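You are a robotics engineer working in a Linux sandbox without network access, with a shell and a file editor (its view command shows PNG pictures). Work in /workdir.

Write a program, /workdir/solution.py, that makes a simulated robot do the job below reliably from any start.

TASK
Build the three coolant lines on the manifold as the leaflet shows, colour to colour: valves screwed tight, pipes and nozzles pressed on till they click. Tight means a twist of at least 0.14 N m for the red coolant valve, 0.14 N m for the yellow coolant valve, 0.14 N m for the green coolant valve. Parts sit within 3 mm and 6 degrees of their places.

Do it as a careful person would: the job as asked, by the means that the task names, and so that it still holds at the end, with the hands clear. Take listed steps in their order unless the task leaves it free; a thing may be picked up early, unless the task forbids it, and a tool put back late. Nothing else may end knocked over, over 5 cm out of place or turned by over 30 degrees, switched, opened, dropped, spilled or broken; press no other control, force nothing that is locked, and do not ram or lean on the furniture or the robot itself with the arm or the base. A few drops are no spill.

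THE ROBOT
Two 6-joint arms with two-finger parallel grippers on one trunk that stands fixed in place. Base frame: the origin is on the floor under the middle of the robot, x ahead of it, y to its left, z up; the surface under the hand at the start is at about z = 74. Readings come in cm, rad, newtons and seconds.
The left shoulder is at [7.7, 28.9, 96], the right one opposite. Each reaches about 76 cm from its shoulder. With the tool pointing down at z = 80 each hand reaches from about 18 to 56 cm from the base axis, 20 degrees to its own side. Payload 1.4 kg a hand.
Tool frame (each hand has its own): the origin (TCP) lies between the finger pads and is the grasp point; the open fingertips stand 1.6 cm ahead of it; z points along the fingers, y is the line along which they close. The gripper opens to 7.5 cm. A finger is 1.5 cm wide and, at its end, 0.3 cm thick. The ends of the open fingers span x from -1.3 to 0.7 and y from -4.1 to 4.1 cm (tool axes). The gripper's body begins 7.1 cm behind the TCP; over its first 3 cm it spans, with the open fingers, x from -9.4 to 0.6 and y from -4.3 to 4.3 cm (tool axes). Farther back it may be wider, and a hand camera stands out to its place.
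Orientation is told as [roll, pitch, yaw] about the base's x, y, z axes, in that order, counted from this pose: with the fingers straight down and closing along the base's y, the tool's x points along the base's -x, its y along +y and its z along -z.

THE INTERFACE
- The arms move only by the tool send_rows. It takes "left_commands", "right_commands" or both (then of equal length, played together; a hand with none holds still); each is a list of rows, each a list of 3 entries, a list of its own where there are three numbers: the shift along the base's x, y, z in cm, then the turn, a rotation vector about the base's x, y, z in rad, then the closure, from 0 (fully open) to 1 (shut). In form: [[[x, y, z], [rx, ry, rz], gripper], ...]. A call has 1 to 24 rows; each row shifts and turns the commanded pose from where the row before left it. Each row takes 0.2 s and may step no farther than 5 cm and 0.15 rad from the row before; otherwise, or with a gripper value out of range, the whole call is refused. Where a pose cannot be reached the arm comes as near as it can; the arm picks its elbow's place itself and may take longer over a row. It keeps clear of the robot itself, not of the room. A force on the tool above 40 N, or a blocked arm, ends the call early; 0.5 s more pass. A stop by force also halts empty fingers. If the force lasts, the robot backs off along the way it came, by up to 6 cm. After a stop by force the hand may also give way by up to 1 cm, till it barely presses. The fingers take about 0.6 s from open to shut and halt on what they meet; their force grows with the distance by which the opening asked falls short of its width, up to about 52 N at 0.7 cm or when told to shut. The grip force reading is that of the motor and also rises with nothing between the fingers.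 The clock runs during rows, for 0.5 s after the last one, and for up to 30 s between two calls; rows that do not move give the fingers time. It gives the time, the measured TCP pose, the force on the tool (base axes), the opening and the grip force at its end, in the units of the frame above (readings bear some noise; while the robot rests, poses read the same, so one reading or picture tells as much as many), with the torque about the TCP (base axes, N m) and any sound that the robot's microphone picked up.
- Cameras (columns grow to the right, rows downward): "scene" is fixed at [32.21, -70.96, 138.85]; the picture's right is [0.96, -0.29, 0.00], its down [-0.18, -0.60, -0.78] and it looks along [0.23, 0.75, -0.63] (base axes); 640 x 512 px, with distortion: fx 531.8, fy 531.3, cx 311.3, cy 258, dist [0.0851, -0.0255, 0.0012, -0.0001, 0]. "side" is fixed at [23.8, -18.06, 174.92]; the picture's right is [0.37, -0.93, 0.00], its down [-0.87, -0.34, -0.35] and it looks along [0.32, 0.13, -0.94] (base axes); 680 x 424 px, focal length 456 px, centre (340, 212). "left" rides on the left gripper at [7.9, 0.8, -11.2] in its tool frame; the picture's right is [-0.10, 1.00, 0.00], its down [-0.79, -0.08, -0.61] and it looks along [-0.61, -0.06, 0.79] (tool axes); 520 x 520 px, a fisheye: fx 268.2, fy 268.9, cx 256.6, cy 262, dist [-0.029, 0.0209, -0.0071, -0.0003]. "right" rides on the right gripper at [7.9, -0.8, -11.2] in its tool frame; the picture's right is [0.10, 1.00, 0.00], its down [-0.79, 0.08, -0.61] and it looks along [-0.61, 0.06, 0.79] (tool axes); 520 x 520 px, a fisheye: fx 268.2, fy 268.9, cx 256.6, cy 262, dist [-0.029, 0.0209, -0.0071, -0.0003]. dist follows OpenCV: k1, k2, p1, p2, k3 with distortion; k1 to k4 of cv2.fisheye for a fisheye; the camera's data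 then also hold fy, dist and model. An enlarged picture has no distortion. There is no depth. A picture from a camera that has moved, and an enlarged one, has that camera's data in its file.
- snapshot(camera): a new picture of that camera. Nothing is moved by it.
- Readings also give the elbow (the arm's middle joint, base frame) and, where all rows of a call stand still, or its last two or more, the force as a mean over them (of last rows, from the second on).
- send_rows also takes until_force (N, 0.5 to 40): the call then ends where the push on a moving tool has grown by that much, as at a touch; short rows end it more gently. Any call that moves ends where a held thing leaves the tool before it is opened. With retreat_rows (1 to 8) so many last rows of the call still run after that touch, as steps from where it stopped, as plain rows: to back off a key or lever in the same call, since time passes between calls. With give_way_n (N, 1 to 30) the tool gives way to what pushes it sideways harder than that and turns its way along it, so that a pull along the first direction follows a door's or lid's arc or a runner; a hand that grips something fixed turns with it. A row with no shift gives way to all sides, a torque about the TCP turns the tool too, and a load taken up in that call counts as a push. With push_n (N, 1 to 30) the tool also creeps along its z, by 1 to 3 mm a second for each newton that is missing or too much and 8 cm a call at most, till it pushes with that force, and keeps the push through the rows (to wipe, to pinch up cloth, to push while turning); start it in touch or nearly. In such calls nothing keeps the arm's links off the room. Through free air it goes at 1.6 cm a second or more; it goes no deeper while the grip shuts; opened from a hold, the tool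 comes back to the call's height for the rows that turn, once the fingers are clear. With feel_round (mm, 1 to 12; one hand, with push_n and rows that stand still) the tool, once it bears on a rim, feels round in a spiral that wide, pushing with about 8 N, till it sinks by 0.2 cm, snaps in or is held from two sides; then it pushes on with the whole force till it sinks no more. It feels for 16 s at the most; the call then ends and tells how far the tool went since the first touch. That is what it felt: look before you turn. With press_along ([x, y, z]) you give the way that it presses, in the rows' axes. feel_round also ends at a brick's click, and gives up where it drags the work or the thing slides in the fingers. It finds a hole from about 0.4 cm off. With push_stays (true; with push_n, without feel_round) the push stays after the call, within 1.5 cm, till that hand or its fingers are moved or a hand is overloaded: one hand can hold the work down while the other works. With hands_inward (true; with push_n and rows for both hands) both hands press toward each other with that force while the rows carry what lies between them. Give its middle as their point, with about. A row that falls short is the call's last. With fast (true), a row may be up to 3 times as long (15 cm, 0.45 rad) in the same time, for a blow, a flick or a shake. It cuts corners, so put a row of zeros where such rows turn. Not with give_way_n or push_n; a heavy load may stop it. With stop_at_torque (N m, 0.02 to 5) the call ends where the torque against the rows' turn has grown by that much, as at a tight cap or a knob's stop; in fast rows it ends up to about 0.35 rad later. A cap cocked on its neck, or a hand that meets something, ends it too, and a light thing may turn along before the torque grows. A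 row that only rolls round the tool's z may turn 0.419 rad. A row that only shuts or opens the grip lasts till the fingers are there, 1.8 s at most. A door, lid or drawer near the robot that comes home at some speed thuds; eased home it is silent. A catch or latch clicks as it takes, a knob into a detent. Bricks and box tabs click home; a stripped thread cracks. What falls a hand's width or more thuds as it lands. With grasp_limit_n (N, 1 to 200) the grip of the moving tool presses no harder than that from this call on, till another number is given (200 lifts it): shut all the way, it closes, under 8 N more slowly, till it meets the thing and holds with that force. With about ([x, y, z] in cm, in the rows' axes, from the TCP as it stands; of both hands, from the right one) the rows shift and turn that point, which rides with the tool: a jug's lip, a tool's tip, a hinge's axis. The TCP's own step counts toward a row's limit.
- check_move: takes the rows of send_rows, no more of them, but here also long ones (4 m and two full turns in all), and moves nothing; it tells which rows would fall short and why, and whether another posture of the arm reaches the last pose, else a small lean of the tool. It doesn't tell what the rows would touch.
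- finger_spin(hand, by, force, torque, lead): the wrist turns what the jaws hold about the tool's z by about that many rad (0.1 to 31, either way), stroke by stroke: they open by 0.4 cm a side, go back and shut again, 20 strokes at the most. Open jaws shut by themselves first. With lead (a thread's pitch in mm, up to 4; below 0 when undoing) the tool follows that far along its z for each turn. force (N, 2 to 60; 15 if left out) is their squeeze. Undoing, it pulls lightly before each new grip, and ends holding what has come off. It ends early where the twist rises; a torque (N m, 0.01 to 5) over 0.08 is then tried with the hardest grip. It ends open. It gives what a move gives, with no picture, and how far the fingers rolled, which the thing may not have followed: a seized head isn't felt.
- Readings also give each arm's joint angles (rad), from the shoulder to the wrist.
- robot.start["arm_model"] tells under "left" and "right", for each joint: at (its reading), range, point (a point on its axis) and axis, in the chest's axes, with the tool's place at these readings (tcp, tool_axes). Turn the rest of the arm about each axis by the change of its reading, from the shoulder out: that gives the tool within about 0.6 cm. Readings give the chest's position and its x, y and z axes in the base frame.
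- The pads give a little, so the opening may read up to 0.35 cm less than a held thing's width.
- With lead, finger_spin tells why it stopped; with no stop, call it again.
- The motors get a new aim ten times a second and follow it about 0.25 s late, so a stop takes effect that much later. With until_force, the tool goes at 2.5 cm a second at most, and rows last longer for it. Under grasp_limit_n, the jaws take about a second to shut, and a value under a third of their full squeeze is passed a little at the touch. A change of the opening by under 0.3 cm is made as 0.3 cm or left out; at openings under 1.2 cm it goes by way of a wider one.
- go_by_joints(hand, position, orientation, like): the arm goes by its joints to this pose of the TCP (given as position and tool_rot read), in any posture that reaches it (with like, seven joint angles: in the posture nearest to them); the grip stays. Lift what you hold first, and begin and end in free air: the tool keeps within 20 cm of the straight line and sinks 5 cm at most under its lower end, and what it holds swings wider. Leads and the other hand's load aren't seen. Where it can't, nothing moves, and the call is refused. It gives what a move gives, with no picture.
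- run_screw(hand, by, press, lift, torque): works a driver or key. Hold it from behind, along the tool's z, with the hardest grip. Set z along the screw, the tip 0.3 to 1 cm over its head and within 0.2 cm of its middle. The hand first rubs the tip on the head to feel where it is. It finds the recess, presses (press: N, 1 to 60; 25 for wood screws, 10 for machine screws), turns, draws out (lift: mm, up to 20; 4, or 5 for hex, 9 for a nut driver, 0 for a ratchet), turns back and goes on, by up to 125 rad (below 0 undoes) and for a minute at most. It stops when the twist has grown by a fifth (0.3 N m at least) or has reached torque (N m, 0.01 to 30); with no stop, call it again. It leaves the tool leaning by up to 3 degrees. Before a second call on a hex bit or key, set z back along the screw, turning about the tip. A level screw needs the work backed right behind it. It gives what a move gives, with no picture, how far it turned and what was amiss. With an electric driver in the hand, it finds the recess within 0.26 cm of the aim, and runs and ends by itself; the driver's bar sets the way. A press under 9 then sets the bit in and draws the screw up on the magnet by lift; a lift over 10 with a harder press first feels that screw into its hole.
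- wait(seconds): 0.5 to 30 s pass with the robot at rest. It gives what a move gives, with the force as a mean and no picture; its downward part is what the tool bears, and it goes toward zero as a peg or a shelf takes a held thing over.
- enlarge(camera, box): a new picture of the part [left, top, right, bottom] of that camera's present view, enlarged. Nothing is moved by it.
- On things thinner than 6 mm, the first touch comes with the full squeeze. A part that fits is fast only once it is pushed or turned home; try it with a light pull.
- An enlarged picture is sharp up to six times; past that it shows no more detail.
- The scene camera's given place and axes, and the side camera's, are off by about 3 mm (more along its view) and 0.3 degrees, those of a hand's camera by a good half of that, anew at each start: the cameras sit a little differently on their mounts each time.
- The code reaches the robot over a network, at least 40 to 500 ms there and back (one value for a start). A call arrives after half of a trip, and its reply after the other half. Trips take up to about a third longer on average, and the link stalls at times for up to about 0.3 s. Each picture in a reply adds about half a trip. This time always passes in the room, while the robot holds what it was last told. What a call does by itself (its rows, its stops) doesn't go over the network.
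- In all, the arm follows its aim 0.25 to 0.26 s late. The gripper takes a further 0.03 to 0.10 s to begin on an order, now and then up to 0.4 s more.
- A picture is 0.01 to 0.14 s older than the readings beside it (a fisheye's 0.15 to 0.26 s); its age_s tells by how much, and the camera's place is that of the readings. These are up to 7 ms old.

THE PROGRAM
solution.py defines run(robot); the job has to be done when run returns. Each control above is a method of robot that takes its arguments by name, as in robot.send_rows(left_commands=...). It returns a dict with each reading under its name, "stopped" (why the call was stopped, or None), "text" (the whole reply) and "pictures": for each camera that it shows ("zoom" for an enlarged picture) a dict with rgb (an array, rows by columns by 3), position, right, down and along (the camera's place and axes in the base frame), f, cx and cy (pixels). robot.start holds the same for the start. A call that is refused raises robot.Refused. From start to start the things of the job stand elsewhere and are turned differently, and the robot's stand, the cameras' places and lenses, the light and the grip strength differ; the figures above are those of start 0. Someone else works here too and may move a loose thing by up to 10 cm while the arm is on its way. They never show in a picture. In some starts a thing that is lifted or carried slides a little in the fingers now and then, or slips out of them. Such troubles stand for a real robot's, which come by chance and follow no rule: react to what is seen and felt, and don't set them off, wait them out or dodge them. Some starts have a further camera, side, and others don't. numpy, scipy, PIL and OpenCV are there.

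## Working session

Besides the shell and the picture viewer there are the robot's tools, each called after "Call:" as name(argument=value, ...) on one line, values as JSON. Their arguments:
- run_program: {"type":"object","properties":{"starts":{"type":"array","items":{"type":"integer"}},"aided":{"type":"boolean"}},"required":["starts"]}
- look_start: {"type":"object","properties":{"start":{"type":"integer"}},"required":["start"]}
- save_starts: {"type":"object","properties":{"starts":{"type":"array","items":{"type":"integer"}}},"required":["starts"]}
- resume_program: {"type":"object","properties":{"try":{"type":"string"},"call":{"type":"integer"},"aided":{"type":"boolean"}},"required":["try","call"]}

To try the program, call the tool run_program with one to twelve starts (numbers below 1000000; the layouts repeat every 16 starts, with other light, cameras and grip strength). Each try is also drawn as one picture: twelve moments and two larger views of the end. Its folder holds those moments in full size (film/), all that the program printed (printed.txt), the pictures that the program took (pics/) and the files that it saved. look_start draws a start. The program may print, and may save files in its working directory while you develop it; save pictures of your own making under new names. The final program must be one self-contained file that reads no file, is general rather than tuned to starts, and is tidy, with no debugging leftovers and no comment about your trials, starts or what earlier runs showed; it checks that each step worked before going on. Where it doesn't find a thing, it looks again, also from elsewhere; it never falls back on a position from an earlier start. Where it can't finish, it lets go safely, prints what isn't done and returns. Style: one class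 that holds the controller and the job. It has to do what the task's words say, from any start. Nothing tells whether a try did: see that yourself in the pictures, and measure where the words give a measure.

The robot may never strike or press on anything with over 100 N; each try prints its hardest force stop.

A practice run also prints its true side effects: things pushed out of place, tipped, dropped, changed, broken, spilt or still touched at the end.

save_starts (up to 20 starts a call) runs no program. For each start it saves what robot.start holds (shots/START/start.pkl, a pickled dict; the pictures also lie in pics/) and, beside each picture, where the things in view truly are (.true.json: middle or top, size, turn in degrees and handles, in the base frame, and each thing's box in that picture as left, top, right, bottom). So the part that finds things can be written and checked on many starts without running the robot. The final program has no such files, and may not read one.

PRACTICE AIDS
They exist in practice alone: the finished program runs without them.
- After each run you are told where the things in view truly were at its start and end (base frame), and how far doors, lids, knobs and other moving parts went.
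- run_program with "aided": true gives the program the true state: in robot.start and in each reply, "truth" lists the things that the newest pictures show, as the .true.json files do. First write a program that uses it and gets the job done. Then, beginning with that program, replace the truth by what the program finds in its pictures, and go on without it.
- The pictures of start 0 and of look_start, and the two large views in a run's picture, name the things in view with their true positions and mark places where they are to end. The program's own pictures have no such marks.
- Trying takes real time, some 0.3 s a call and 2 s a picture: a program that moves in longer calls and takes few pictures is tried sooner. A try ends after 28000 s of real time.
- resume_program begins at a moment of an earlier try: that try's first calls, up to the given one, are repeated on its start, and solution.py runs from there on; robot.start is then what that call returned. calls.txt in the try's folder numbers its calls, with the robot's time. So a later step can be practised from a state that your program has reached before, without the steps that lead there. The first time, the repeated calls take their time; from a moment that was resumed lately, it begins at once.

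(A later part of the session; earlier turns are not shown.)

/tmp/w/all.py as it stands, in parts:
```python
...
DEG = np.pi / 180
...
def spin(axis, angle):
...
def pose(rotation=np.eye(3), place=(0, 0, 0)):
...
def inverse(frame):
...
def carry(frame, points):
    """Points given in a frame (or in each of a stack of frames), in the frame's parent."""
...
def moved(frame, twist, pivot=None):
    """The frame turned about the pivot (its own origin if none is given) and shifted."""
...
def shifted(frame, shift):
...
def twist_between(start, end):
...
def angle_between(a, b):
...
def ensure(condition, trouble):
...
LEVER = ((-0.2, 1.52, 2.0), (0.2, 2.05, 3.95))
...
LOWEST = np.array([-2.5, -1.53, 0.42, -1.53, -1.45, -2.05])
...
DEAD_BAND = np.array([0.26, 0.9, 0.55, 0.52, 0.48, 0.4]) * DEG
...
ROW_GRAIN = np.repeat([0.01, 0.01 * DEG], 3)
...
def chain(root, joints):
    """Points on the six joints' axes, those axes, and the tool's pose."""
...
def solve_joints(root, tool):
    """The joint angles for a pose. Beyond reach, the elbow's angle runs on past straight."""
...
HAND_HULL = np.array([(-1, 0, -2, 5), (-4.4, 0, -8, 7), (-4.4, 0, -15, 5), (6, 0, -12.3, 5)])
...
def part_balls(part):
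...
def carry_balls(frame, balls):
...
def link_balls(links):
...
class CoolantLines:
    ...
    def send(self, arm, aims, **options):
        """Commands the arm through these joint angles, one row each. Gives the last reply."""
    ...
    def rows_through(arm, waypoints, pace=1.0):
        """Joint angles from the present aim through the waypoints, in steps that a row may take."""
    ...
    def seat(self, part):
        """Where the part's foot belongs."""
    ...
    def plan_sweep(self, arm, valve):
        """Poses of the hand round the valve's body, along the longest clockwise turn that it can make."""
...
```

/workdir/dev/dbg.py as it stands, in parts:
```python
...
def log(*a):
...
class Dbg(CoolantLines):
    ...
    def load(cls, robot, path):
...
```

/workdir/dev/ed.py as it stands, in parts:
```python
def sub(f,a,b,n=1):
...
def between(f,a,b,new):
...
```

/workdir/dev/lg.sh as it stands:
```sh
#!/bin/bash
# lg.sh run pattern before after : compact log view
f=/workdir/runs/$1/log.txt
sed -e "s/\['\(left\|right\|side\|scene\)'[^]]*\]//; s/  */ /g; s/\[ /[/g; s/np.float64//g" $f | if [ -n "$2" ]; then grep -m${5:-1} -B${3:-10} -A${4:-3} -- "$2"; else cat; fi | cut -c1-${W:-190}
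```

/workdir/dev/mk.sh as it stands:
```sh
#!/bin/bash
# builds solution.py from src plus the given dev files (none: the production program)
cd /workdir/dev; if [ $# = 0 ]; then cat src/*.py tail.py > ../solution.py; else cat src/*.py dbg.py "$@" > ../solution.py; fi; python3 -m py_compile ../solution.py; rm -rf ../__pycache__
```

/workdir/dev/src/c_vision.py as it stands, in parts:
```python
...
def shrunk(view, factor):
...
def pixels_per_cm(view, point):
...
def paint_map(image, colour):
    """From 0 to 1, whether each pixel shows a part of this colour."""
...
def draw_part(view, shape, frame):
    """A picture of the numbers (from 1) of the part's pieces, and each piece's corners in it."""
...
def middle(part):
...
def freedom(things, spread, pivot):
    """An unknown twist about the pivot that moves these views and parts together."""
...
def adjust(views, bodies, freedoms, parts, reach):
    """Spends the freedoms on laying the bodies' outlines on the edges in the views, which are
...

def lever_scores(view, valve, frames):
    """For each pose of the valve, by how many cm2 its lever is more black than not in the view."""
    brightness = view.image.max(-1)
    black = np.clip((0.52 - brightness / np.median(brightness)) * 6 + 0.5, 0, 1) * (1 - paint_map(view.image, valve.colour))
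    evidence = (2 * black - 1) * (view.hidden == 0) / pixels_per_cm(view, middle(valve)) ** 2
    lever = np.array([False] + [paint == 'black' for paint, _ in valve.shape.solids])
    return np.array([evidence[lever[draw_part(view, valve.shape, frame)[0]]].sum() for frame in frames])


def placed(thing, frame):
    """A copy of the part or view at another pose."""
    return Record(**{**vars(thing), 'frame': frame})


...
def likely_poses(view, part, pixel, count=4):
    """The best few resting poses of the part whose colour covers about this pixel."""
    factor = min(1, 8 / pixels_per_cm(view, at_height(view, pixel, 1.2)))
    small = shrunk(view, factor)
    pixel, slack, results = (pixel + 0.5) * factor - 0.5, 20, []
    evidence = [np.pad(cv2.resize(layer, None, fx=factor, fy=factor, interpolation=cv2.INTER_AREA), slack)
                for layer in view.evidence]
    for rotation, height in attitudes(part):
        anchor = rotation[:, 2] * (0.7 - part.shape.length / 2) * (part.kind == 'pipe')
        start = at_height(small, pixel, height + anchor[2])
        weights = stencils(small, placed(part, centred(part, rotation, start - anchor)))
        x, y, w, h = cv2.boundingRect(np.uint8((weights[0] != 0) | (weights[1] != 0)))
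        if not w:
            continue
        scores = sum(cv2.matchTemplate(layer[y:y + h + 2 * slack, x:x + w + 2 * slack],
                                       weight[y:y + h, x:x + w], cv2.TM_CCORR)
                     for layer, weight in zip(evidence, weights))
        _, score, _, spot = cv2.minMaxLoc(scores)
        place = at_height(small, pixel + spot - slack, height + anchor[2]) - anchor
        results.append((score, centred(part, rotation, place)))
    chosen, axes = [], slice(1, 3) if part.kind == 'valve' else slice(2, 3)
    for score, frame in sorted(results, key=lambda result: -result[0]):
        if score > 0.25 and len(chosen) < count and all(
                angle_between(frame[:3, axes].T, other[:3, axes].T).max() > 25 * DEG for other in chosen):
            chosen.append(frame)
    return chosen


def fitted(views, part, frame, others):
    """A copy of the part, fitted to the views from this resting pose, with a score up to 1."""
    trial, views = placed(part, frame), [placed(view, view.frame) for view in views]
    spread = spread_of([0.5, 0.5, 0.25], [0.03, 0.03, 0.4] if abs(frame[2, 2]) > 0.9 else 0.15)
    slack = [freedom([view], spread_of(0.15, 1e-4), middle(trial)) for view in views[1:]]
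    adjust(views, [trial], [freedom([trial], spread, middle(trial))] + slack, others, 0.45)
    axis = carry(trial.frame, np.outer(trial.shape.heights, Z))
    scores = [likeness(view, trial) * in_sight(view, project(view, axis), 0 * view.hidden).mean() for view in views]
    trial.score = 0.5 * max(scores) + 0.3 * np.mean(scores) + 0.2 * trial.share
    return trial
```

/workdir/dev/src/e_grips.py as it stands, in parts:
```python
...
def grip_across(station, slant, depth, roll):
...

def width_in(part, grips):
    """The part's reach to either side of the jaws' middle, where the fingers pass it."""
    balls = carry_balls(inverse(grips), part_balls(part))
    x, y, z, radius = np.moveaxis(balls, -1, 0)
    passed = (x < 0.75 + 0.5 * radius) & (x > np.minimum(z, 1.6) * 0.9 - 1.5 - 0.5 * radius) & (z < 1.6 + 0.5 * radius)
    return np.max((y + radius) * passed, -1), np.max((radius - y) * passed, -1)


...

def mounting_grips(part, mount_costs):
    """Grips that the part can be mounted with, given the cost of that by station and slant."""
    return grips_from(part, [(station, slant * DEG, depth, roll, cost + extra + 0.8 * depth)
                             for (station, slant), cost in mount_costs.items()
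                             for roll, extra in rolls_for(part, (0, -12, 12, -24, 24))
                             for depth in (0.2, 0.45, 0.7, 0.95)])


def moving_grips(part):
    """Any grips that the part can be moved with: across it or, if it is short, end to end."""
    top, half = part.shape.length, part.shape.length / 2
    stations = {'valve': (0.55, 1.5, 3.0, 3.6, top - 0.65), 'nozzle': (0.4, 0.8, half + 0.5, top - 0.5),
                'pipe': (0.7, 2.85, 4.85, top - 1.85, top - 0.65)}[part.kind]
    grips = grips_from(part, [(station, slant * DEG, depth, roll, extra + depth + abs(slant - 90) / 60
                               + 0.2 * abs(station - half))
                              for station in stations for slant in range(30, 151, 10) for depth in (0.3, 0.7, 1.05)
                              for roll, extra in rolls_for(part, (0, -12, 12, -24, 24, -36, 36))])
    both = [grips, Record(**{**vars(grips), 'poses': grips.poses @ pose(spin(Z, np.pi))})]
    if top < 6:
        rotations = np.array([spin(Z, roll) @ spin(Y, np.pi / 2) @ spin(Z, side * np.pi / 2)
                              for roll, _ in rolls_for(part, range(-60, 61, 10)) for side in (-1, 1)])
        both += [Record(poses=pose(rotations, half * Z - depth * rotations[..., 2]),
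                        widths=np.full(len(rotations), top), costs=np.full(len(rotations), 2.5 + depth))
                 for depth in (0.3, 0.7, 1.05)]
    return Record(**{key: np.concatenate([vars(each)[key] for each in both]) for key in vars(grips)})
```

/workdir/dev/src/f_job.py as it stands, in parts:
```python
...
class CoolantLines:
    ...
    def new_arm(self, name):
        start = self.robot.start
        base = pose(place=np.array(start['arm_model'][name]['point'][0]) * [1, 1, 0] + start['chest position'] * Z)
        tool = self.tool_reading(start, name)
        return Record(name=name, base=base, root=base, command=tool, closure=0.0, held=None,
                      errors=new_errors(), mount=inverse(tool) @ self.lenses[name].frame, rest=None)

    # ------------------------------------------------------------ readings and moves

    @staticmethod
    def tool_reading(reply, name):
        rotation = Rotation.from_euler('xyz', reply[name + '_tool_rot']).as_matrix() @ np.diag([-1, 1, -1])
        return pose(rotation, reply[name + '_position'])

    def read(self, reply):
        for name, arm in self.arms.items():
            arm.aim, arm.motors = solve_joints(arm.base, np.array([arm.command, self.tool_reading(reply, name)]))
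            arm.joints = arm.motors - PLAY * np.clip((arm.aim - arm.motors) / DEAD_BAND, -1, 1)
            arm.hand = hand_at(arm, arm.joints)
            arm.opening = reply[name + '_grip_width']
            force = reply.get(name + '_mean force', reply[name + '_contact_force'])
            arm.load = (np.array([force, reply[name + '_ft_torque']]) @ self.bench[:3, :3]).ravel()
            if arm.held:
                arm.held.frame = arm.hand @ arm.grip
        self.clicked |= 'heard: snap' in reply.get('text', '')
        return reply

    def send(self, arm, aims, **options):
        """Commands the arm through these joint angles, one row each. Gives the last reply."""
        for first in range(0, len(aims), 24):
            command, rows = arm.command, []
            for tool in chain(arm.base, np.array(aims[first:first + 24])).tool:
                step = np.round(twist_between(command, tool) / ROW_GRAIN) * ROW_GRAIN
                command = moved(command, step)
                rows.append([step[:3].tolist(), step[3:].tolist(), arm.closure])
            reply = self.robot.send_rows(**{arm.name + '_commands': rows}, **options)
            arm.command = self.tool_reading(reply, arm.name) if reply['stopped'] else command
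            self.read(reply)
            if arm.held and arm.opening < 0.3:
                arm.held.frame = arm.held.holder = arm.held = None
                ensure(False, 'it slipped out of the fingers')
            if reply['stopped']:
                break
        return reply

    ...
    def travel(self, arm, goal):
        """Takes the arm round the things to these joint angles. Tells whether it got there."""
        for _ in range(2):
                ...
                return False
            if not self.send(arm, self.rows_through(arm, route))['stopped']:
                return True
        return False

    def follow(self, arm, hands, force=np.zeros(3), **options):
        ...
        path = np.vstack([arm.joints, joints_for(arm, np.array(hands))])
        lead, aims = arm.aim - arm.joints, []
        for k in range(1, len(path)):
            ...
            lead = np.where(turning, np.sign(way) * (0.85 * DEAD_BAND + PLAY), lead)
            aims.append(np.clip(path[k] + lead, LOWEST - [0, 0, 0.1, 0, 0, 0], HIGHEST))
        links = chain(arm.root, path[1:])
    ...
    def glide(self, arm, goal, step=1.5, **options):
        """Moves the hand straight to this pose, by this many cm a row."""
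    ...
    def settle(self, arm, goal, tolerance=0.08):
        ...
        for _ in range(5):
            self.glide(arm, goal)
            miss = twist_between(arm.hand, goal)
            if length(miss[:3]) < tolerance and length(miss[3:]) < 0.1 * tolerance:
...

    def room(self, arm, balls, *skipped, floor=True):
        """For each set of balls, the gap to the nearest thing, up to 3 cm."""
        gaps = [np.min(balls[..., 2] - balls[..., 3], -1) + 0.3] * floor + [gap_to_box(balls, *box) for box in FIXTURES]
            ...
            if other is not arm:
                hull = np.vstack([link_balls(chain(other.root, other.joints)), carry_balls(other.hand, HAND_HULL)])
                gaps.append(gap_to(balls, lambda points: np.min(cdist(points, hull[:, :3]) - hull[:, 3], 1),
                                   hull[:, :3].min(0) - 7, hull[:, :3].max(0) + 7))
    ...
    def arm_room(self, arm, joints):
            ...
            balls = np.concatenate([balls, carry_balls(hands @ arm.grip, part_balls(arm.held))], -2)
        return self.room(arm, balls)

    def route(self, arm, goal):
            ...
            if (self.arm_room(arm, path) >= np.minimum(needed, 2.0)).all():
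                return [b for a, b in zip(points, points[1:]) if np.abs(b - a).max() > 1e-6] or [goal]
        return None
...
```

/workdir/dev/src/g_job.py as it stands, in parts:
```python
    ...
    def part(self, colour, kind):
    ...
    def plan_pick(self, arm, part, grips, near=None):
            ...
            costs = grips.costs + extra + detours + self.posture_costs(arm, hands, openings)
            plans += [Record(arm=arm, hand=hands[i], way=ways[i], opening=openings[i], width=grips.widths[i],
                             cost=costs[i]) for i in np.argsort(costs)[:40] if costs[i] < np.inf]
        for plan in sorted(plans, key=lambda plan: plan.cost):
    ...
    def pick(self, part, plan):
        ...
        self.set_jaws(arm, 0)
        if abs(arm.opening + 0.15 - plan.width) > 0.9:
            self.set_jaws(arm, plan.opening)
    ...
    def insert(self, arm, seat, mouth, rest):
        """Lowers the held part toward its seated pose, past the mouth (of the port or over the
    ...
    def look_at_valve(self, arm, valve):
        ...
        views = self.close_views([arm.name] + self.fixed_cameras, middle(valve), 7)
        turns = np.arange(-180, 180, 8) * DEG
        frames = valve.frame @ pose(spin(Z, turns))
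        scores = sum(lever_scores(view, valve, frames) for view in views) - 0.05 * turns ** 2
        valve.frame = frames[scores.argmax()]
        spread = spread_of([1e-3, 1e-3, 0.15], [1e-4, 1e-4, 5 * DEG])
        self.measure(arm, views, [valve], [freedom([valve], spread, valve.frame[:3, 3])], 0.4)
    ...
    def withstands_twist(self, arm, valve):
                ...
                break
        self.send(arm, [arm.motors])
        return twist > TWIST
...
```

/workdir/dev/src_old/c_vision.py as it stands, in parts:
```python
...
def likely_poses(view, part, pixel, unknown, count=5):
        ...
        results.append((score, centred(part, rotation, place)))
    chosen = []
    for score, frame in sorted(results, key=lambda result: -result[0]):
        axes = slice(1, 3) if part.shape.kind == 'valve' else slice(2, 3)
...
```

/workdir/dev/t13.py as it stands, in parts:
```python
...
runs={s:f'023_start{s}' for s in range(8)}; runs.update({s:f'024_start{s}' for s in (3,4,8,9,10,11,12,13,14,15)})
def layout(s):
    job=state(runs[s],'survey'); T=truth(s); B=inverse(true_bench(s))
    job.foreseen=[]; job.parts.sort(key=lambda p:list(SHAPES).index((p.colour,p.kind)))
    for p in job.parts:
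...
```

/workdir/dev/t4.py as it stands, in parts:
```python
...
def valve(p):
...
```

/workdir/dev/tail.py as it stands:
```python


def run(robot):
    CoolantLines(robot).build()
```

View /workdir/dev/a.png

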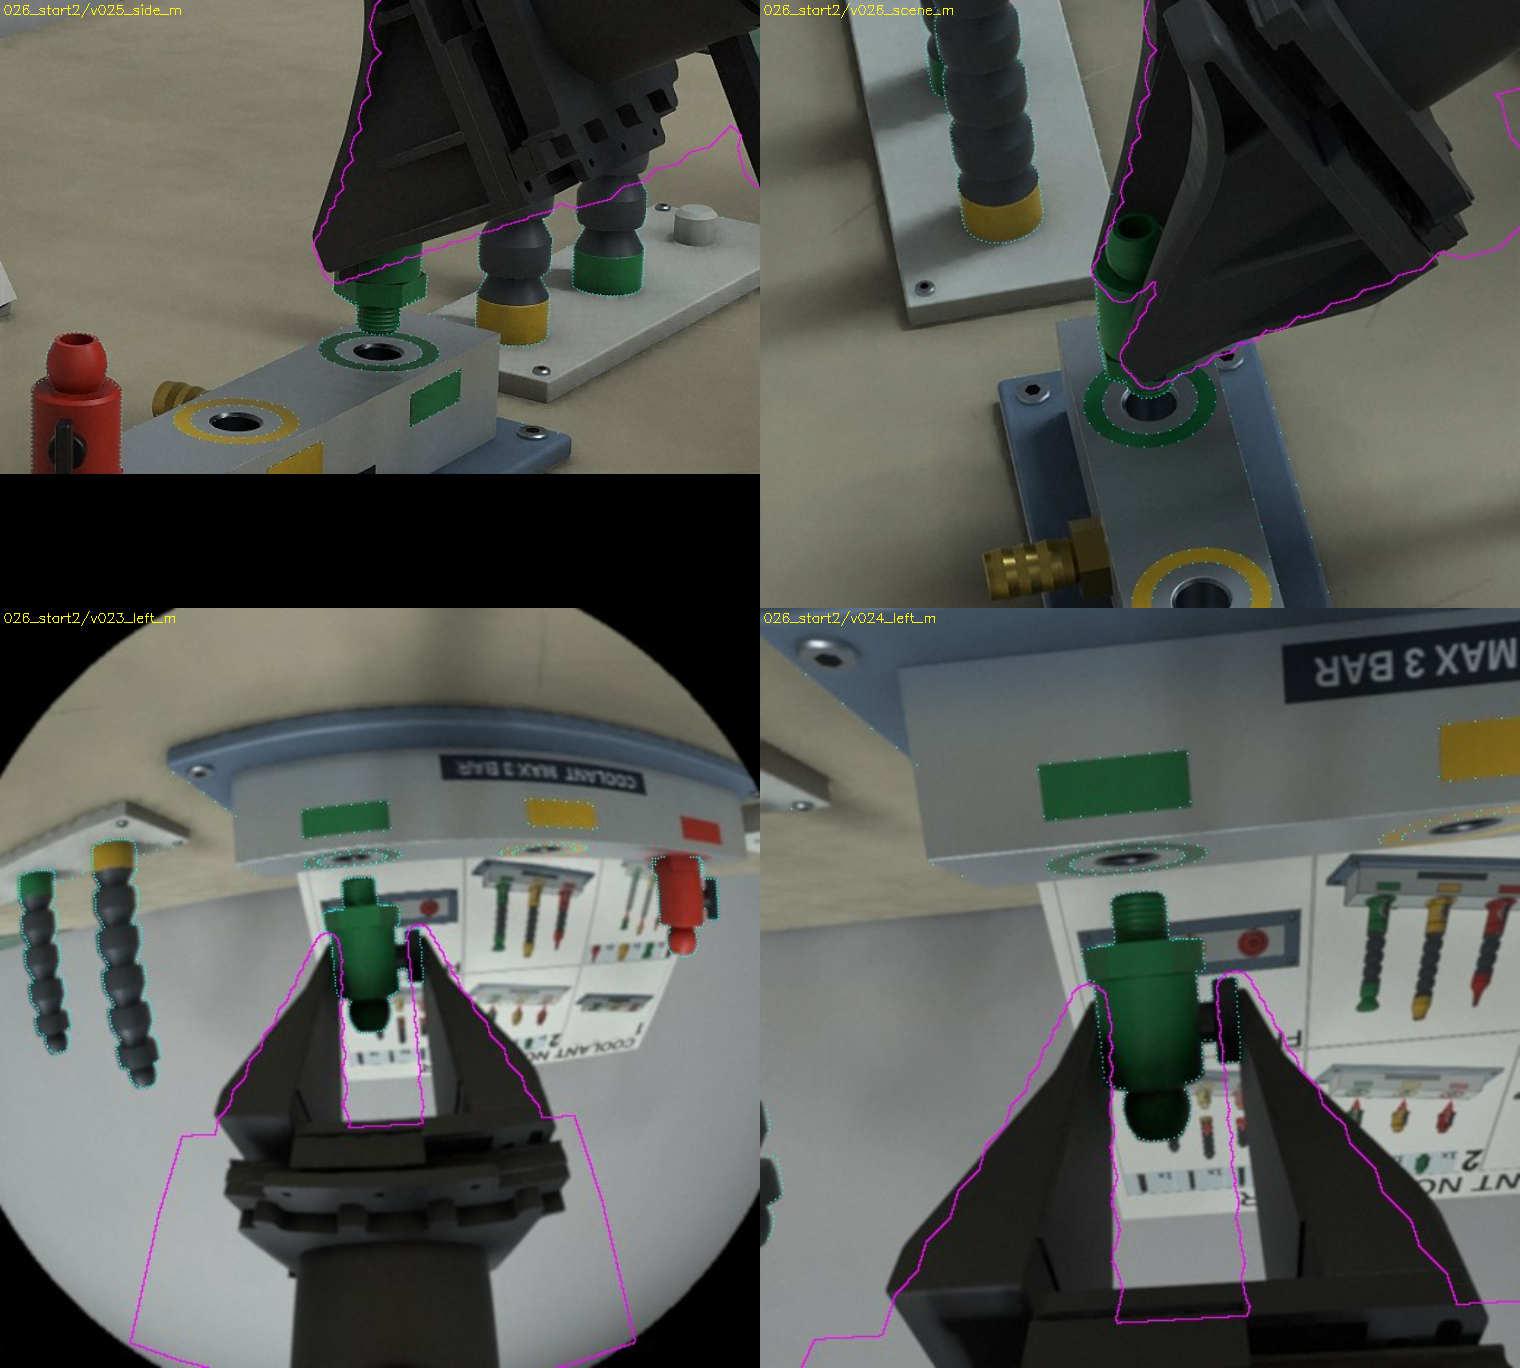

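View /workdir/runs/026_start2/film.png

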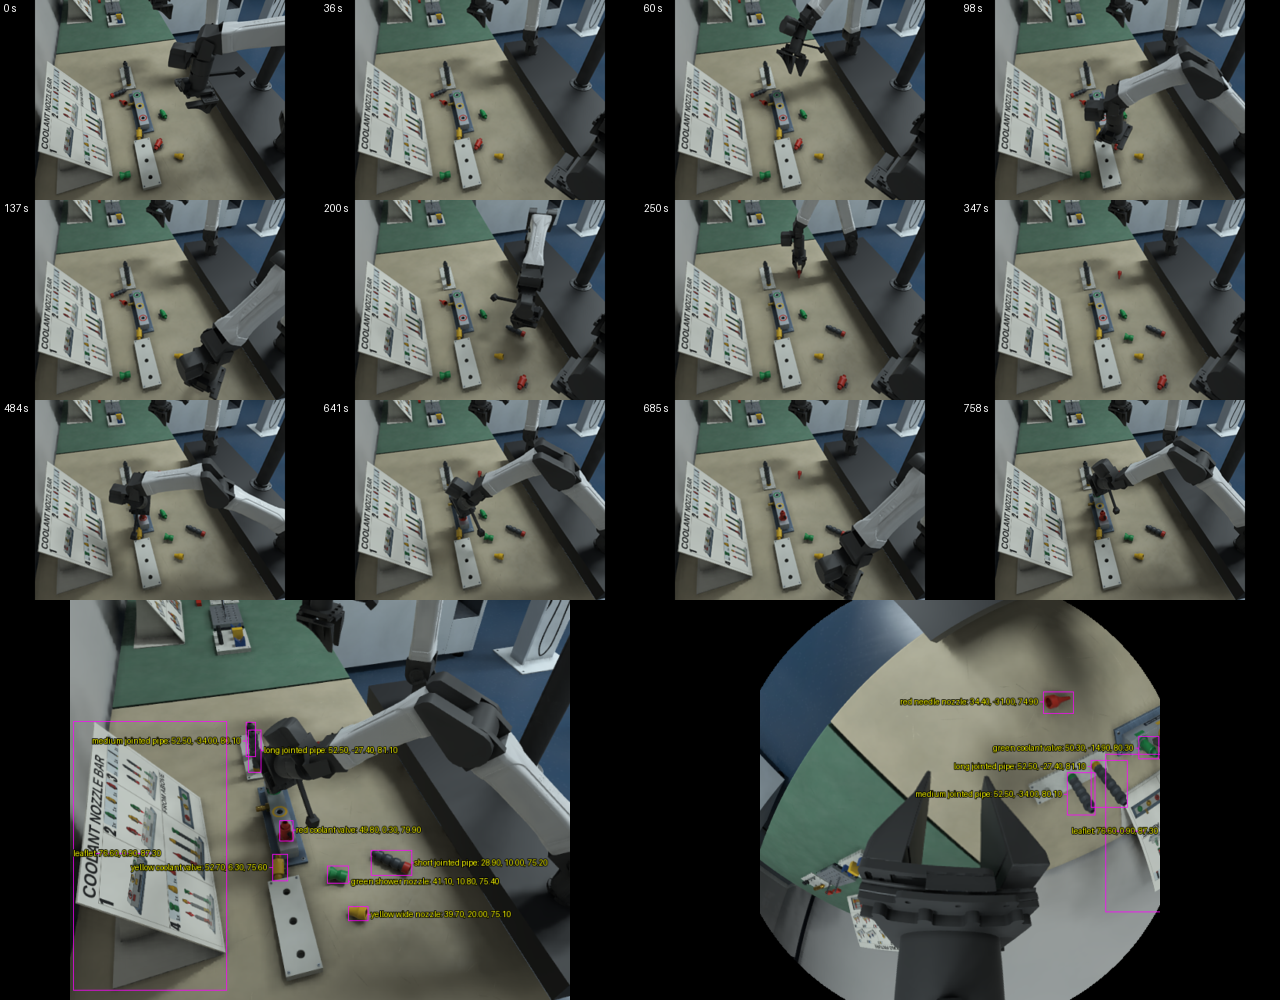

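```bash
cd /workdir/dev; cat > x22.py <<'EOF'
@guarded
def run(robot):
    job = Dbg(robot); arm = job.arms['left']
    q = np.array([10, 35, 90, 10, -46, -36]) * DEG
    job.send(arm, job.rows_through(arm, [q]))
    def go(q, n=1):
        r = job.send(arm, np.vstack([job.rows_through(arm, [q])] + [q[None]] * (n - 1)))
        log('aim', q / DEG, 'lead', (arm.aim - arm.motors) / DEG, 'F', arm.load[:3], np.array(r['left_joint angles']) / DEG)
    step = np.array([0, 1, -2, 1, 0, 0]) * DEG
    for k in range(14):
        q = q + 2 * step; go(q)
    go(q, 5); go(q, 5)
    for k in range(5):
        q = q - 2 * step; go(q)
    log('small')
    for k in range(8):
        q = q + 0.3 * step; go(q)
    go(q, 5)
    for k in range(8):
        q = q - 0.3 * step; go(q)
    go(q, 5)
EOF
./mk.sh x22.py
```

```text
(no output)
```

Call:
run_program(starts=[2])

```text
start 2: the program ran to its end; ended at 46 s after 40 calls; force stops 0; side effects: none; picture: runs/027_start2/film.png
truly, at the start (base frame, cm): red coolant valve middle [46.0, 13.0, 75.2], turned 141.0 degrees; short jointed pipe middle [58.6, -22.0, 75.2], turned -162.0 degrees; red needle nozzle middle [57.5, -15.4, 74.9], turned -58.0 degrees; yellow coolant valve middle [52.7, 6.3, 75.6], turned 133.0 degrees; long jointed pipe middle [52.5, -27.4, 81.1], turned -90.0 degrees; yellow wide nozzle middle [39.7, 20.0, 75.1], turned -32.0 degrees; green coolant valve middle [40.3, -2.2, 75.2], turned 10.0 degrees; medium jointed pipe middle [52.5, -34.0, 80.1], turned -90.0 degrees; green shower nozzle middle [61.2, 22.4, 75.4], turned 179.0 degrees
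truly, at the end (base frame, cm): red coolant valve middle [46.0, 13.0, 75.2], turned 141.0 degrees; short jointed pipe middle [58.6, -22.0, 75.2], turned -162.0 degrees; red needle nozzle middle [57.5, -15.4, 74.9], turned -58.0 degrees; yellow coolant valve middle [52.7, 6.3, 75.6], turned 133.0 degrees; long jointed pipe middle [52.5, -27.4, 81.1], turned -90.0 degrees; yellow wide nozzle middle [39.7, 20.0, 75.1], turned -32.0 degrees; green coolant valve middle [40.3, -2.2, 75.2], turned 10.0 degrees; medium jointed pipe middle [52.5, -34.0, 80.1], turned -90.0 degrees; green shower nozzle middle [61.2, 22.4, 75.4], turned 179.0 degrees
```

```bash
cd /workdir/dev; W=210 ./lg.sh 027_start2
```

```text
 4.1 aim [10. 37. 86. 12. -46. -36.] lead [0.22 0.85 -0.48 0.16 -0.36 -0.33] F [-1.3 -1. -0.2] [-9.8 36.21 0. 86.52 11.69 135.68 35.58]
 5.2 aim [10. 39. 82. 14. -46. -36.] lead [0.25 0.82 -0.47 0.31 -0.28 -0.33] F [-1.5 0.1 -0.1] [-9.8 38.22 0. 82.39 13.58 135.68 35.7 ]
 6.2 aim [10. 41. 78. 16. -46. -36.] lead [0.23 0.78 -0.48 0.34 -0.26 -0.27] F [-1.8 -0.1 0.6] [-9.8 40.28 0. 78.38 15.7 135.68 35.7 ]
 7.3 aim [10. 43. 74. 18. -46. -36.] lead [0.19 0.74 -0.38 0.36 -0.34 -0.34] F [-1.7 0.1 -0.6] [-9.8 42.4 0. 74.2 17.7 135.68 35.7 ]
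 8.3 aim [10. 45. 70. 20. -46. -36.] lead [0.2 0.96 -0.75 0.46 -0.29 -0.3 ] F [-2.5 -0.8 0. ] [-9.8 44.18 0. 70.47 19.6 135.68 35.7 ]
 9.3 aim [10. 47. 66. 22. -46. -36.] lead [0.19 0.79 -0.43 0.29 -0.27 -0.18] F [-3. -0.9 -0.2] [-9.8 46.18 0. 66.41 21.6 135.68 35.7 ]
 10.3 aim [10. 49. 62. 24. -46. -36.] lead [0.19 0.96 -0.83 0.62 -0.35 -0.3 ] F [-3. 0.3 -0.9] [-9.8 48.19 0. 62.68 23.38 135.68 35.7 ]
 11.4 aim [10. 51. 58. 26. -46. -36.] lead [0.13 0.8 -0.46 0.44 -0.39 -0.36] F [-2.6 -1.1 0. ] [-9.8 50.31 0. 58.33 25.61 135.68 35.7 ]
 12.4 aim [10. 53. 54. 28. -46. -36.] lead [0.17 0.84 -0.61 0.47 -0.31 -0.31] F [-3.3 -0.3 0.3] [-9.8 52.2 0. 54.49 27.5 135.68 35.7 ]
 13.4 aim [10. 55. 50. 30. -46. -36.] lead [0.18 0.91 -0.64 0.43 -0.31 -0.3 ] F [-3. -0.8 -1.1] [-9.8 54.2 0. 50.48 29.62 135.68 35.7 ]
 14.4 aim [10. 57. 46. 32. -46. -36.] lead [0.13 0.88 -0.62 0.48 -0.35 -0.3 ] F [-2.4 -0.9 -0.3] [-9.91 56.21 0. 46.58 31.4 135.68 35.7 ]
 15.5 aim [10. 59. 42. 34. -46. -36.] lead [0.17 1.05 -0.87 0.53 -0.32 -0.29] F [-3.1 -0.3 -0.7] [-9.8 58.21 0. 42.4 33.69 135.68 35.7 ]
 16.5 aim [10. 61. 38. 36. -46. -36.] lead [0.14 1.05 -0.95 0.62 -0.34 -0.32] F [-2.5 -0.2 -0.6] [-9.91 60.22 0. 38.5 35.58 135.68 35.7 ]
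 17.5 aim [10. 63. 34. 38. -46. -36.] lead [0.12 1.06 -0.97 0.84 -0.34 -0.42] F [-0.7 0. 0.4] [-9.91 62.4 0. 33.92 37.82 135.68 35.7 ]
 19.4 aim [10. 63. 34. 38. -46. -36.] lead [0.12 0.96 -0.75 0.68 -0.3 -0.36] F [-1.24 -0.29 -0.13] [-9.91 62.4 0. 33.92 37.82 135.68 35.7 ]
 21.2 aim [10. 63. 34. 38. -46. -36.] lead [0.12 0.97 -0.78 0.71 -0.3 -0.36] F [-1.16 -0.23 -0.05] [-9.91 62.4 0. 33.92 37.82 135.68 35.7 ]
 22.2 aim [10. 61. 38. 36. -46. -36.] lead [0.13 -0.58 0.85 -0.57 -0.35 -0.32] F [0.7 0.9 -0.1] [-9.91 61.71 0. 36.78 36.73 135.68 35.7 ]
 23.2 aim [10. 59. 42. 34. -46. -36.] lead [0.15 -1.54 0.97 -1.04 -0.21 -0.24] F [2. 0.7 0.4] [-9.91 60.62 0. 40.91 35.01 135.68 35.7 ]
 24.2 aim [10. 57. 46. 32. -46. -36.] lead [0.11 -1.66 1.22 -1.08 -0.29 -0.29] F [2.2 -0.2 0.5] [-9.91 58.73 0. 44.69 33.12 135.68 35.7 ]
 25.2 aim [10. 55. 50. 30. -46. -36.] lead [0.09 -1.45 0.94 -0.96 -0.34 -0.34] F [3.4 0.2 0.2] [-9.91 56.61 0. 48.7 31.11 135.68 35.7 ]
 26.2 aim [10. 53. 54. 28. -46. -36.] lead [0.13 -1.41 0.88 -0.99 -0.29 -0.38] F [2.6 0.6 -0.8] [-9.91 54.6 0. 52.71 29.28 135.68 35.7 ]
 26.2 small
 27.3 aim [10. 53.3 53.4 28.3 -46. -36. ] lead [0.11 -1.33 0.72 -1.11 -0.29 -0.25] F [0.2 0.1 -1.1] [-9.91 54.72 0. 52.6 29.39 135.68 35.7 ]
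 28.3 aim [10. 53.6 52.8 28.6 -46. -36. ] lead [0.11 -0.98 0.06 -0.65 -0.35 -0.36] F [-1.8 -0.2 -0.5] [-9.91 54.77 0. 52.43 29.39 135.68 35.7 ]
 29.3 aim [10. 53.9 52.2 28.9 -46. -36. ] lead [0.11 -0.8 -0.04 -0.56 -0.33 -0.27] F [-0.4 -0.7 -0.4] [-9.91 54.77 0. 52.08 29.51 135.68 35.7 ]
 30.3 aim [10. 54.2 51.6 29.2 -46. -36. ] lead [0.12 -0.56 0.23 -0.42 -0.29 -0.25] F [-0.1 -0.3 -0.8] [-9.91 54.77 0. 51.22 29.62 135.68 35.7 ]
 31.3 aim [10. 54.5 51. 29.5 -46. -36. ] lead [0.08 -0.44 0.63 -0.45 -0.28 -0.22] F [-2.4 0.1 0. ] [-9.91 55. 0. 50.42 29.79 135.68 35.7 ]
 32.3 aim [10. 54.8 50.4 29.8 -46. -36. ] lead [0.11 -0. -0.2 0.11 -0.25 -0.3 ] F [-1.6 0.2 -0.8] [-9.91 54.89 0. 50.31 29.79 135.68 35.7 ]
 33.4 aim [10. 55.1 49.8 30.1 -46. -36. ] lead [0.07 0.38 -0.41 0.34 -0.44 -0.41] F [-0.6 0.1 1.4] [-9.91 55. 0. 49.68 30.08 135.68 35.7 ]
 34.4 aim [10. 55.4 49.2 30.4 -46. -36. ] lead [0.07 0.45 0.03 0.18 -0.28 -0.36] F [-2.2 0.4 -1.6] [-9.91 55.18 0. 48.7 30.42 135.68 35.7 ]
 36.2 aim [10. 55.4 49.2 30.4 -46. -36. ] lead [0.08 0.41 0.15 0.06 -0.24 -0.27] F [-1.92 -0.15 -0.12] [-9.91 55.18 0. 48.7 30.42 135.68 35.7 ]
 37.2 aim [10. 55.1 49.8 30.1 -46. -36. ] lead [0.08 0.15 0.71 -0.24 -0.24 -0.27] F [-1. 0.1 -0.5] [-9.91 55.12 0. 48.82 30.42 135.68 35.7 ]
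 38.2 aim [10. 54.8 50.4 29.8 -46. -36. ] lead [0.07 -0.07 1.15 -0.44 -0.25 -0.28] F [-0.6 0.4 0.8] [-9.91 55.12 0. 48.87 30.31 135.68 35.7 ]
 39.3 aim [10. 54.5 51. 29.5 -46. -36. ] lead [0.09 -0.4 1.05 -0.7 -0.28 -0.22] F [1.8 -0.7 -0.9] [-9.91 55. 0. 49.9 30.19 135.68 35.7 ]
 40.3 aim [10. 54.2 51.6 29.2 -46. -36. ] lead [0.08 -0.58 1.39 -0.77 -0.37 -0.35] F [1. -0.4 0.5] [-9.91 55. 0. 49.9 30.19 135.68 35.7 ]
 41.4 aim [10. 53.9 52.2 28.9 -46. -36. ] lead [0.11 -0.87 1.25 -0.86 -0.16 -0.25] F [1.5 0. 0. ] [-9.91 54.89 0. 50.82 29.79 135.68 35.7 ]
 42.4 aim [10. 53.6 52.8 28.6 -46. -36. ] lead [0.1 -1.13 1.27 -1.06 -0.23 -0.21] F [1.3 -0.1 0.4] [-9.91 54.77 0. 51.39 29.68 135.68 35.7 ]
 43.4 aim [10. 53.3 53.4 28.3 -46. -36. ] lead [0.05 -1.27 0.91 -0.99 -0.37 -0.33] F [2.2 0.5 0.5] [-9.91 54.72 0. 52.31 29.39 135.68 35.7 ]
 44.4 aim [10. 53. 54. 28. -46. -36.] lead [0.07 -1.36 0.86 -0.97 -0.26 -0.27] F [1.2 0.5 -0.3] [-9.91 54.49 0. 52.83 29.11 135.68 35.7 ]
 46.2 aim [10. 53. 54. 28. -46. -36.] lead [0.06 -1.36 0.87 -0.97 -0.26 -0.28] F [1.9 -0.16 -0.16] [-10.03 54.49 0. 52.83 29.11 135.68 35.7 ]
```

```bash
cd /workdir/dev; cat > /tmp/p1.py <<'EOF'
import sys; sys.path.insert(0,'/workdir/dev')
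from ed import *
# 5. bias of the dead band
sub('f_job.py',"command=tool, closure=0.0, held=None,","command=tool, sag=np.zeros(6), closure=0.0, held=None,")
sub('f_job.py',"np.clip((arm.aim - arm.motors) / DEAD_BAND, -1, 1)","np.clip((arm.aim - arm.sag - arm.motors) / DEAD_BAND, -1, 1)")
between('f_job.py','    def send(self','    @staticmethod\n    def rows_through','''    def send(self, arm, aims, free=False, **options):
        """Commands the arm through these joint angles, one row each. In free air, it learns by how
        much the joints stay behind beyond their friction. Gives the last reply."""
        for first in range(0, len(aims), 24):
            command, expected, rows = arm.command, arm.motors, []
            for aim in aims[first:first + 24]:
                step = np.round(twist_between(command, chain(arm.base, aim).tool) / ROW_GRAIN) * ROW_GRAIN
                command = moved(command, step)
                expected = np.clip(expected, aim - arm.sag - DEAD_BAND, aim - arm.sag + DEAD_BAND)
                rows.append([step[:3].tolist(), step[3:].tolist(), arm.closure])
            reply = self.robot.send_rows(**{arm.name + '_commands': rows}, **options)
            arm.command = self.tool_reading(reply, arm.name) if reply['stopped'] else command
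            if free and not reply['stopped']:
                arm.sag = arm.sag + 0.8 * (expected - solve_joints(arm.base, self.tool_reading(reply, arm.name)))
            self.read(reply)
            if arm.held and (arm.opening < 0.3 or 'left the tool' in str(reply['stopped'])):
                arm.held.frame = arm.held.holder = arm.held = None
                ensure(False, 'it slipped out of the fingers')
            if reply['stopped']:
                break
        return reply

''')
sub('f_job.py',"if not self.send(arm, self.rows_through(arm, route))['stopped']:","if not self.send(arm, self.rows_through(arm, route + arm.sag), free=True)['stopped']:")
sub('f_job.py',"return [b for a, b in zip(points, points[1:]) if np.abs(b - a).max() > 1e-6] or [goal]","return np.array([b for a, b in zip(points, points[1:]) if np.abs(b - a).max() > 1e-6] or [goal])")
sub('f_job.py',"lead, aims = arm.aim - arm.joints, []","lead, aims = arm.aim - arm.sag - arm.joints, []")
sub('f_job.py',"aims.append(np.clip(path[k] + lead, LOWEST","aims.append(np.clip(path[k] + lead + arm.sag, LOWEST")
sub('f_job.py',"""            self.glide(arm, goal)
            miss""","""            self.glide(arm, goal, free=True)
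            miss""")
sub('g_job.py',"self.send(arm, [arm.motors])","self.send(arm, [arm.motors + arm.sag])")
# 1. the other arm
sub('f_job.py','''    def room(self, arm, balls, *skipped, floor=True):
        """For each set of balls, the gap to the nearest thing, up to 3 cm."""''','''    def room(self, arm, balls, *skipped, floor=True, now=False):
        """For each set of balls, the gap to the nearest thing, up to 3 cm. Unless this is asked
        for now, the other arm counts as parked."""''')
sub('f_job.py',"""                hull = np.vstack([link_balls(chain(other.root, other.joints)), carry_balls(other.hand, HAND_HULL)])
""","""                links = chain(other.root, other.joints if now or other.rest is None else other.rest)
                hull = np.vstack([link_balls(links), carry_balls(links.tool, HAND_HULL)])
""")
sub('f_job.py',"        return self.room(arm, balls)\n","        return self.room(arm, balls, now=True)\n")
# 3. valve roll
sub('c_vision.py',"""    chosen, axes = [], slice(1, 3) if part.kind == 'valve' else slice(2, 3)
""","""    chosen = []
""")
sub('c_vision.py',"""angle_between(frame[:3, axes].T, other[:3, axes].T).max() > 25 * DEG for other in chosen):""","""angle_between(frame[:3, 2], other[:3, 2]) > 25 * DEG for other in chosen):""")
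sub('c_vision.py',"""    adjust(views, [trial], [freedom([trial], spread, middle(trial))] + slack, others, 0.45)
""","""    adjust(views, [trial], [freedom([trial], spread, middle(trial))] + slack, others, 0.45)
    if part.kind == 'valve':
        find_lever(views, trial)
        adjust(views, [trial], [freedom([trial], spread, middle(trial))] + slack, others, 0.3)
""")
between('c_vision.py','def lever_scores','def placed','''def find_lever(views, valve):
    """Turns the valve about its axis so that its lever covers the most black in the views."""
    turns = np.arange(-180, 180, 10) * DEG
    frames = valve.frame @ pose(spin(Z, turns))
    scores = -0.05 * turns ** 2 - 9 * (carry(frames, [0, LEVER[1][1], 3])[:, 2] < -0.3)
    lever = np.array([False] + [paint == 'black' for paint, _ in valve.shape.solids])
    for view in views:
        view = shrunk(view, min(1, 14 / pixels_per_cm(view, middle(valve))))
        brightness = view.image.max(-1)
        black = np.clip((0.52 - brightness / np.median(brightness)) * 6 + 0.5, 0, 1)
        evidence = (2 * black * (1 - paint_map(view.image, valve.colour)) - 1) * (view.hidden == 0)
        evidence /= pixels_per_cm(view, middle(valve)) ** 2
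        scores += [evidence[lever[draw_part(view, valve.shape, frame)[0]]].sum() for frame in frames]
    valve.frame = frames[scores.argmax()]


''')
sub('g_job.py',"""        turns = np.arange(-180, 180, 8) * DEG
        frames = valve.frame @ pose(spin(Z, turns))
        scores = sum(lever_scores(view, valve, frames) for view in views) - 0.05 * turns ** 2
        valve.frame = frames[scores.argmax()]
""","""        find_lever(views, valve)
""")
# 4. width
between('e_grips.py','def width_in','def mounting_grips','''def width_in(part, grips, margin):
    """The part's reach to either side of the jaws' middle, where fingers that are larger by the
    margin pass it."""
    x, y, z, radius = np.moveaxis(carry_balls(inverse(grips), part_balls(part)), -1, 0)
    reach = margin + 0.5 * radius
    passed = (x < 0.75 + reach) & (x > np.minimum(z, 1.6) * 0.9 - 1.5 - reach) & (z < 1.6 + reach)
    return np.array([np.max((y + radius) * passed, -1), np.max((radius - y) * passed, -1)])


def grips_from(part, choices):
    """Grips for rows of (station, slant, depth, roll, cost), each centred on the part's width."""
    station, slant, depth, roll, costs = np.transpose(choices)
    grips = grip_across(station, slant, depth, roll)
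    least, (ahead, behind), most = (width_in(part, grips, margin) for margin in (-0.25, 0, 0.25))
    doubts = (most - least).sum(0)
    return Record(poses=shifted(grips, grips[:, :3, 1] * (ahead - behind)[:, None] / 2), widths=ahead + behind,
                  doubts=doubts, costs=costs + doubts)


''')
sub('e_grips.py',"widths=np.full(len(rotations), top), costs=np.full(len(rotations), 2.5 + depth))","widths=np.full(len(rotations), top), doubts=np.zeros(len(rotations)),\n                        costs=np.full(len(rotations), 2.5 + depth))")
sub('g_job.py',"width=grips.widths[i],\n                             cost=costs[i])","width=grips.widths[i],\n                             doubt=grips.doubts[i], cost=costs[i])")
sub('g_job.py',"if abs(arm.opening + 0.15 - plan.width) > 0.9:","if abs(arm.opening + 0.15 - plan.width) > 0.9 + plan.doubt or arm.opening < 0.4:")
EOF
python3 /tmp/p1.py; cat t15.py; sed -i 's/^def layout(s):/def layout(s):/' t13.py; grep -n "sag" src/*.py | head -20
```

```text
from t13 import *
for s,c,k in [(1,'red','nozzle'),(10,'red','nozzle'),(15,'red','nozzle'),(3,'green','valve'),(4,'red','valve'),(7,'yellow','valve'),(8,'green','valve'),(9,'green','nozzle'),(12,'yellow','valve'),(13,'yellow','valve')]:
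    job=layout(s); p=job.part(c,k); t=time.time()
    for a in job.arms.values():
        q=job.plan_rake(a,p)
        if q: print(s,c,k,a.name,'cost %.1f bite %.2f'%(q.cost,q.bite),'way',q.way[:2],'tip',carry(q.hand,FINGERTIP)-middle(p)*[1,1,0],'lean %.0f'%(np.arccos(-q.hand[2,2])/DEG),np.rint(joints_for(a,q.hand)/DEG),'%.1fs'%(time.time()-t))
for s in (0,1,3,4,11,14):
    job=layout(s); o=[]
    for p in job.parts[:3]:
        p.frame=pose(place=job.seat(p)); o.append([5*len(job.plan_sweep(a,p)) for a in job.arms.values()]); p.mounted=True
    print(s,np.round(job.bench[:2,3]),o)
src/d_arm.py:68:    their sag under the hand's weight, and misplaced mounts at the base and at the tool."""
src/d_arm.py:76:    sag = (joints * load)[..., 1:5] * np.array([0.7, 0.7, 2.5, 2.5]) * DEG
src/d_arm.py:77:    return np.concatenate([joints * np.array([0.7, 1, 1, 2, 2, 2]) * DEG, sag, base, tool], -1)
src/f_job.py:28:        return Record(name=name, base=base, root=base, command=tool, sag=np.zeros(6), closure=0.0, held=None,
src/f_job.py:41:            arm.joints = arm.motors - PLAY * np.clip((arm.aim - arm.sag - arm.motors) / DEAD_BAND, -1, 1)
src/f_job.py:59:                expected = np.clip(expected, aim - arm.sag - DEAD_BAND, aim - arm.sag + DEAD_BAND)
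src/f_job.py:64:                arm.sag = arm.sag + 0.8 * (expected - solve_joints(arm.base, self.tool_reading(reply, arm.name)))
src/f_job.py:93:            if not self.send(arm, self.rows_through(arm, route + arm.sag), free=True)['stopped']:
src/f_job.py:100:        lead, aims = arm.aim - arm.sag - arm.joints, []
src/f_job.py:105:            aims.append(np.clip(path[k] + lead + arm.sag, LOWEST - [0, 0, 0.1, 0, 0, 0], HIGHEST))
src/g_job.py:398:        self.send(arm, [arm.motors + arm.sag])
```

```bash
cd /workdir/dev; sed -i 's/    job.foreseen=\[\]; job.parts.sort/    for a in job.arms.values(): a.sag=np.zeros(6)\n    job.foreseen=[]; job.parts.sort/' t13.py; cat > t16.py <<'EOF'
from t13 import *
for s in range(16):
    job=layout(s); o=[]
    for p in job.parts[3:]:
        if p.frame[2,2]<0.8: p.frame=None
    for p in job.parts[:3]: p.frame=None
    for p in job.parts[:3]:
        p.frame=pose(place=job.seat(p)); o.append([5*len(job.plan_sweep(a,p)) for a in job.arms.values()]); p.mounted=True
    print(s,np.round(job.bench[:2,3]),o)
EOF
python3 t16.py
```

```text
0 [51. -8.] [[160, 160], [230, 75], [225, 135]]
1 [50. -7.] [[165, 165], [225, 80], [220, 135]]
2 [49. -8.] [[165, 155], [230, 75], [220, 125]]
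3 [ 34. -37.] [[235, 0], [235, 0], [235, 0]]
4 [ 50. -13.] [[220, 145], [225, 55], [220, 110]]
5 [50. -8.] [[165, 155], [230, 70], [220, 125]]
6 [ 51. -18.] [[220, 120], [230, 0], [230, 75]]
7 [51. -8.] [[165, 160], [230, 75], [220, 135]]
8 [50. -7.] [[160, 160], [230, 75], [225, 135]]
9 [50. -8.] [[160, 155], [230, 75], [220, 125]]
10 [51. -8.] [[160, 155], [230, 75], [220, 125]]
11 [50. -2.] [[145, 220], [220, 90], [220, 150]]
12 [50. -8.] [[165, 155], [225, 70], [220, 125]]
13 [50. -6.] [[165, 160], [225, 75], [220, 130]]
14 [51.  2.] [[125, 220], [220, 105], [155, 165]]
15 [51. -8.] [[155, 160], [230, 75], [220, 135]]
```

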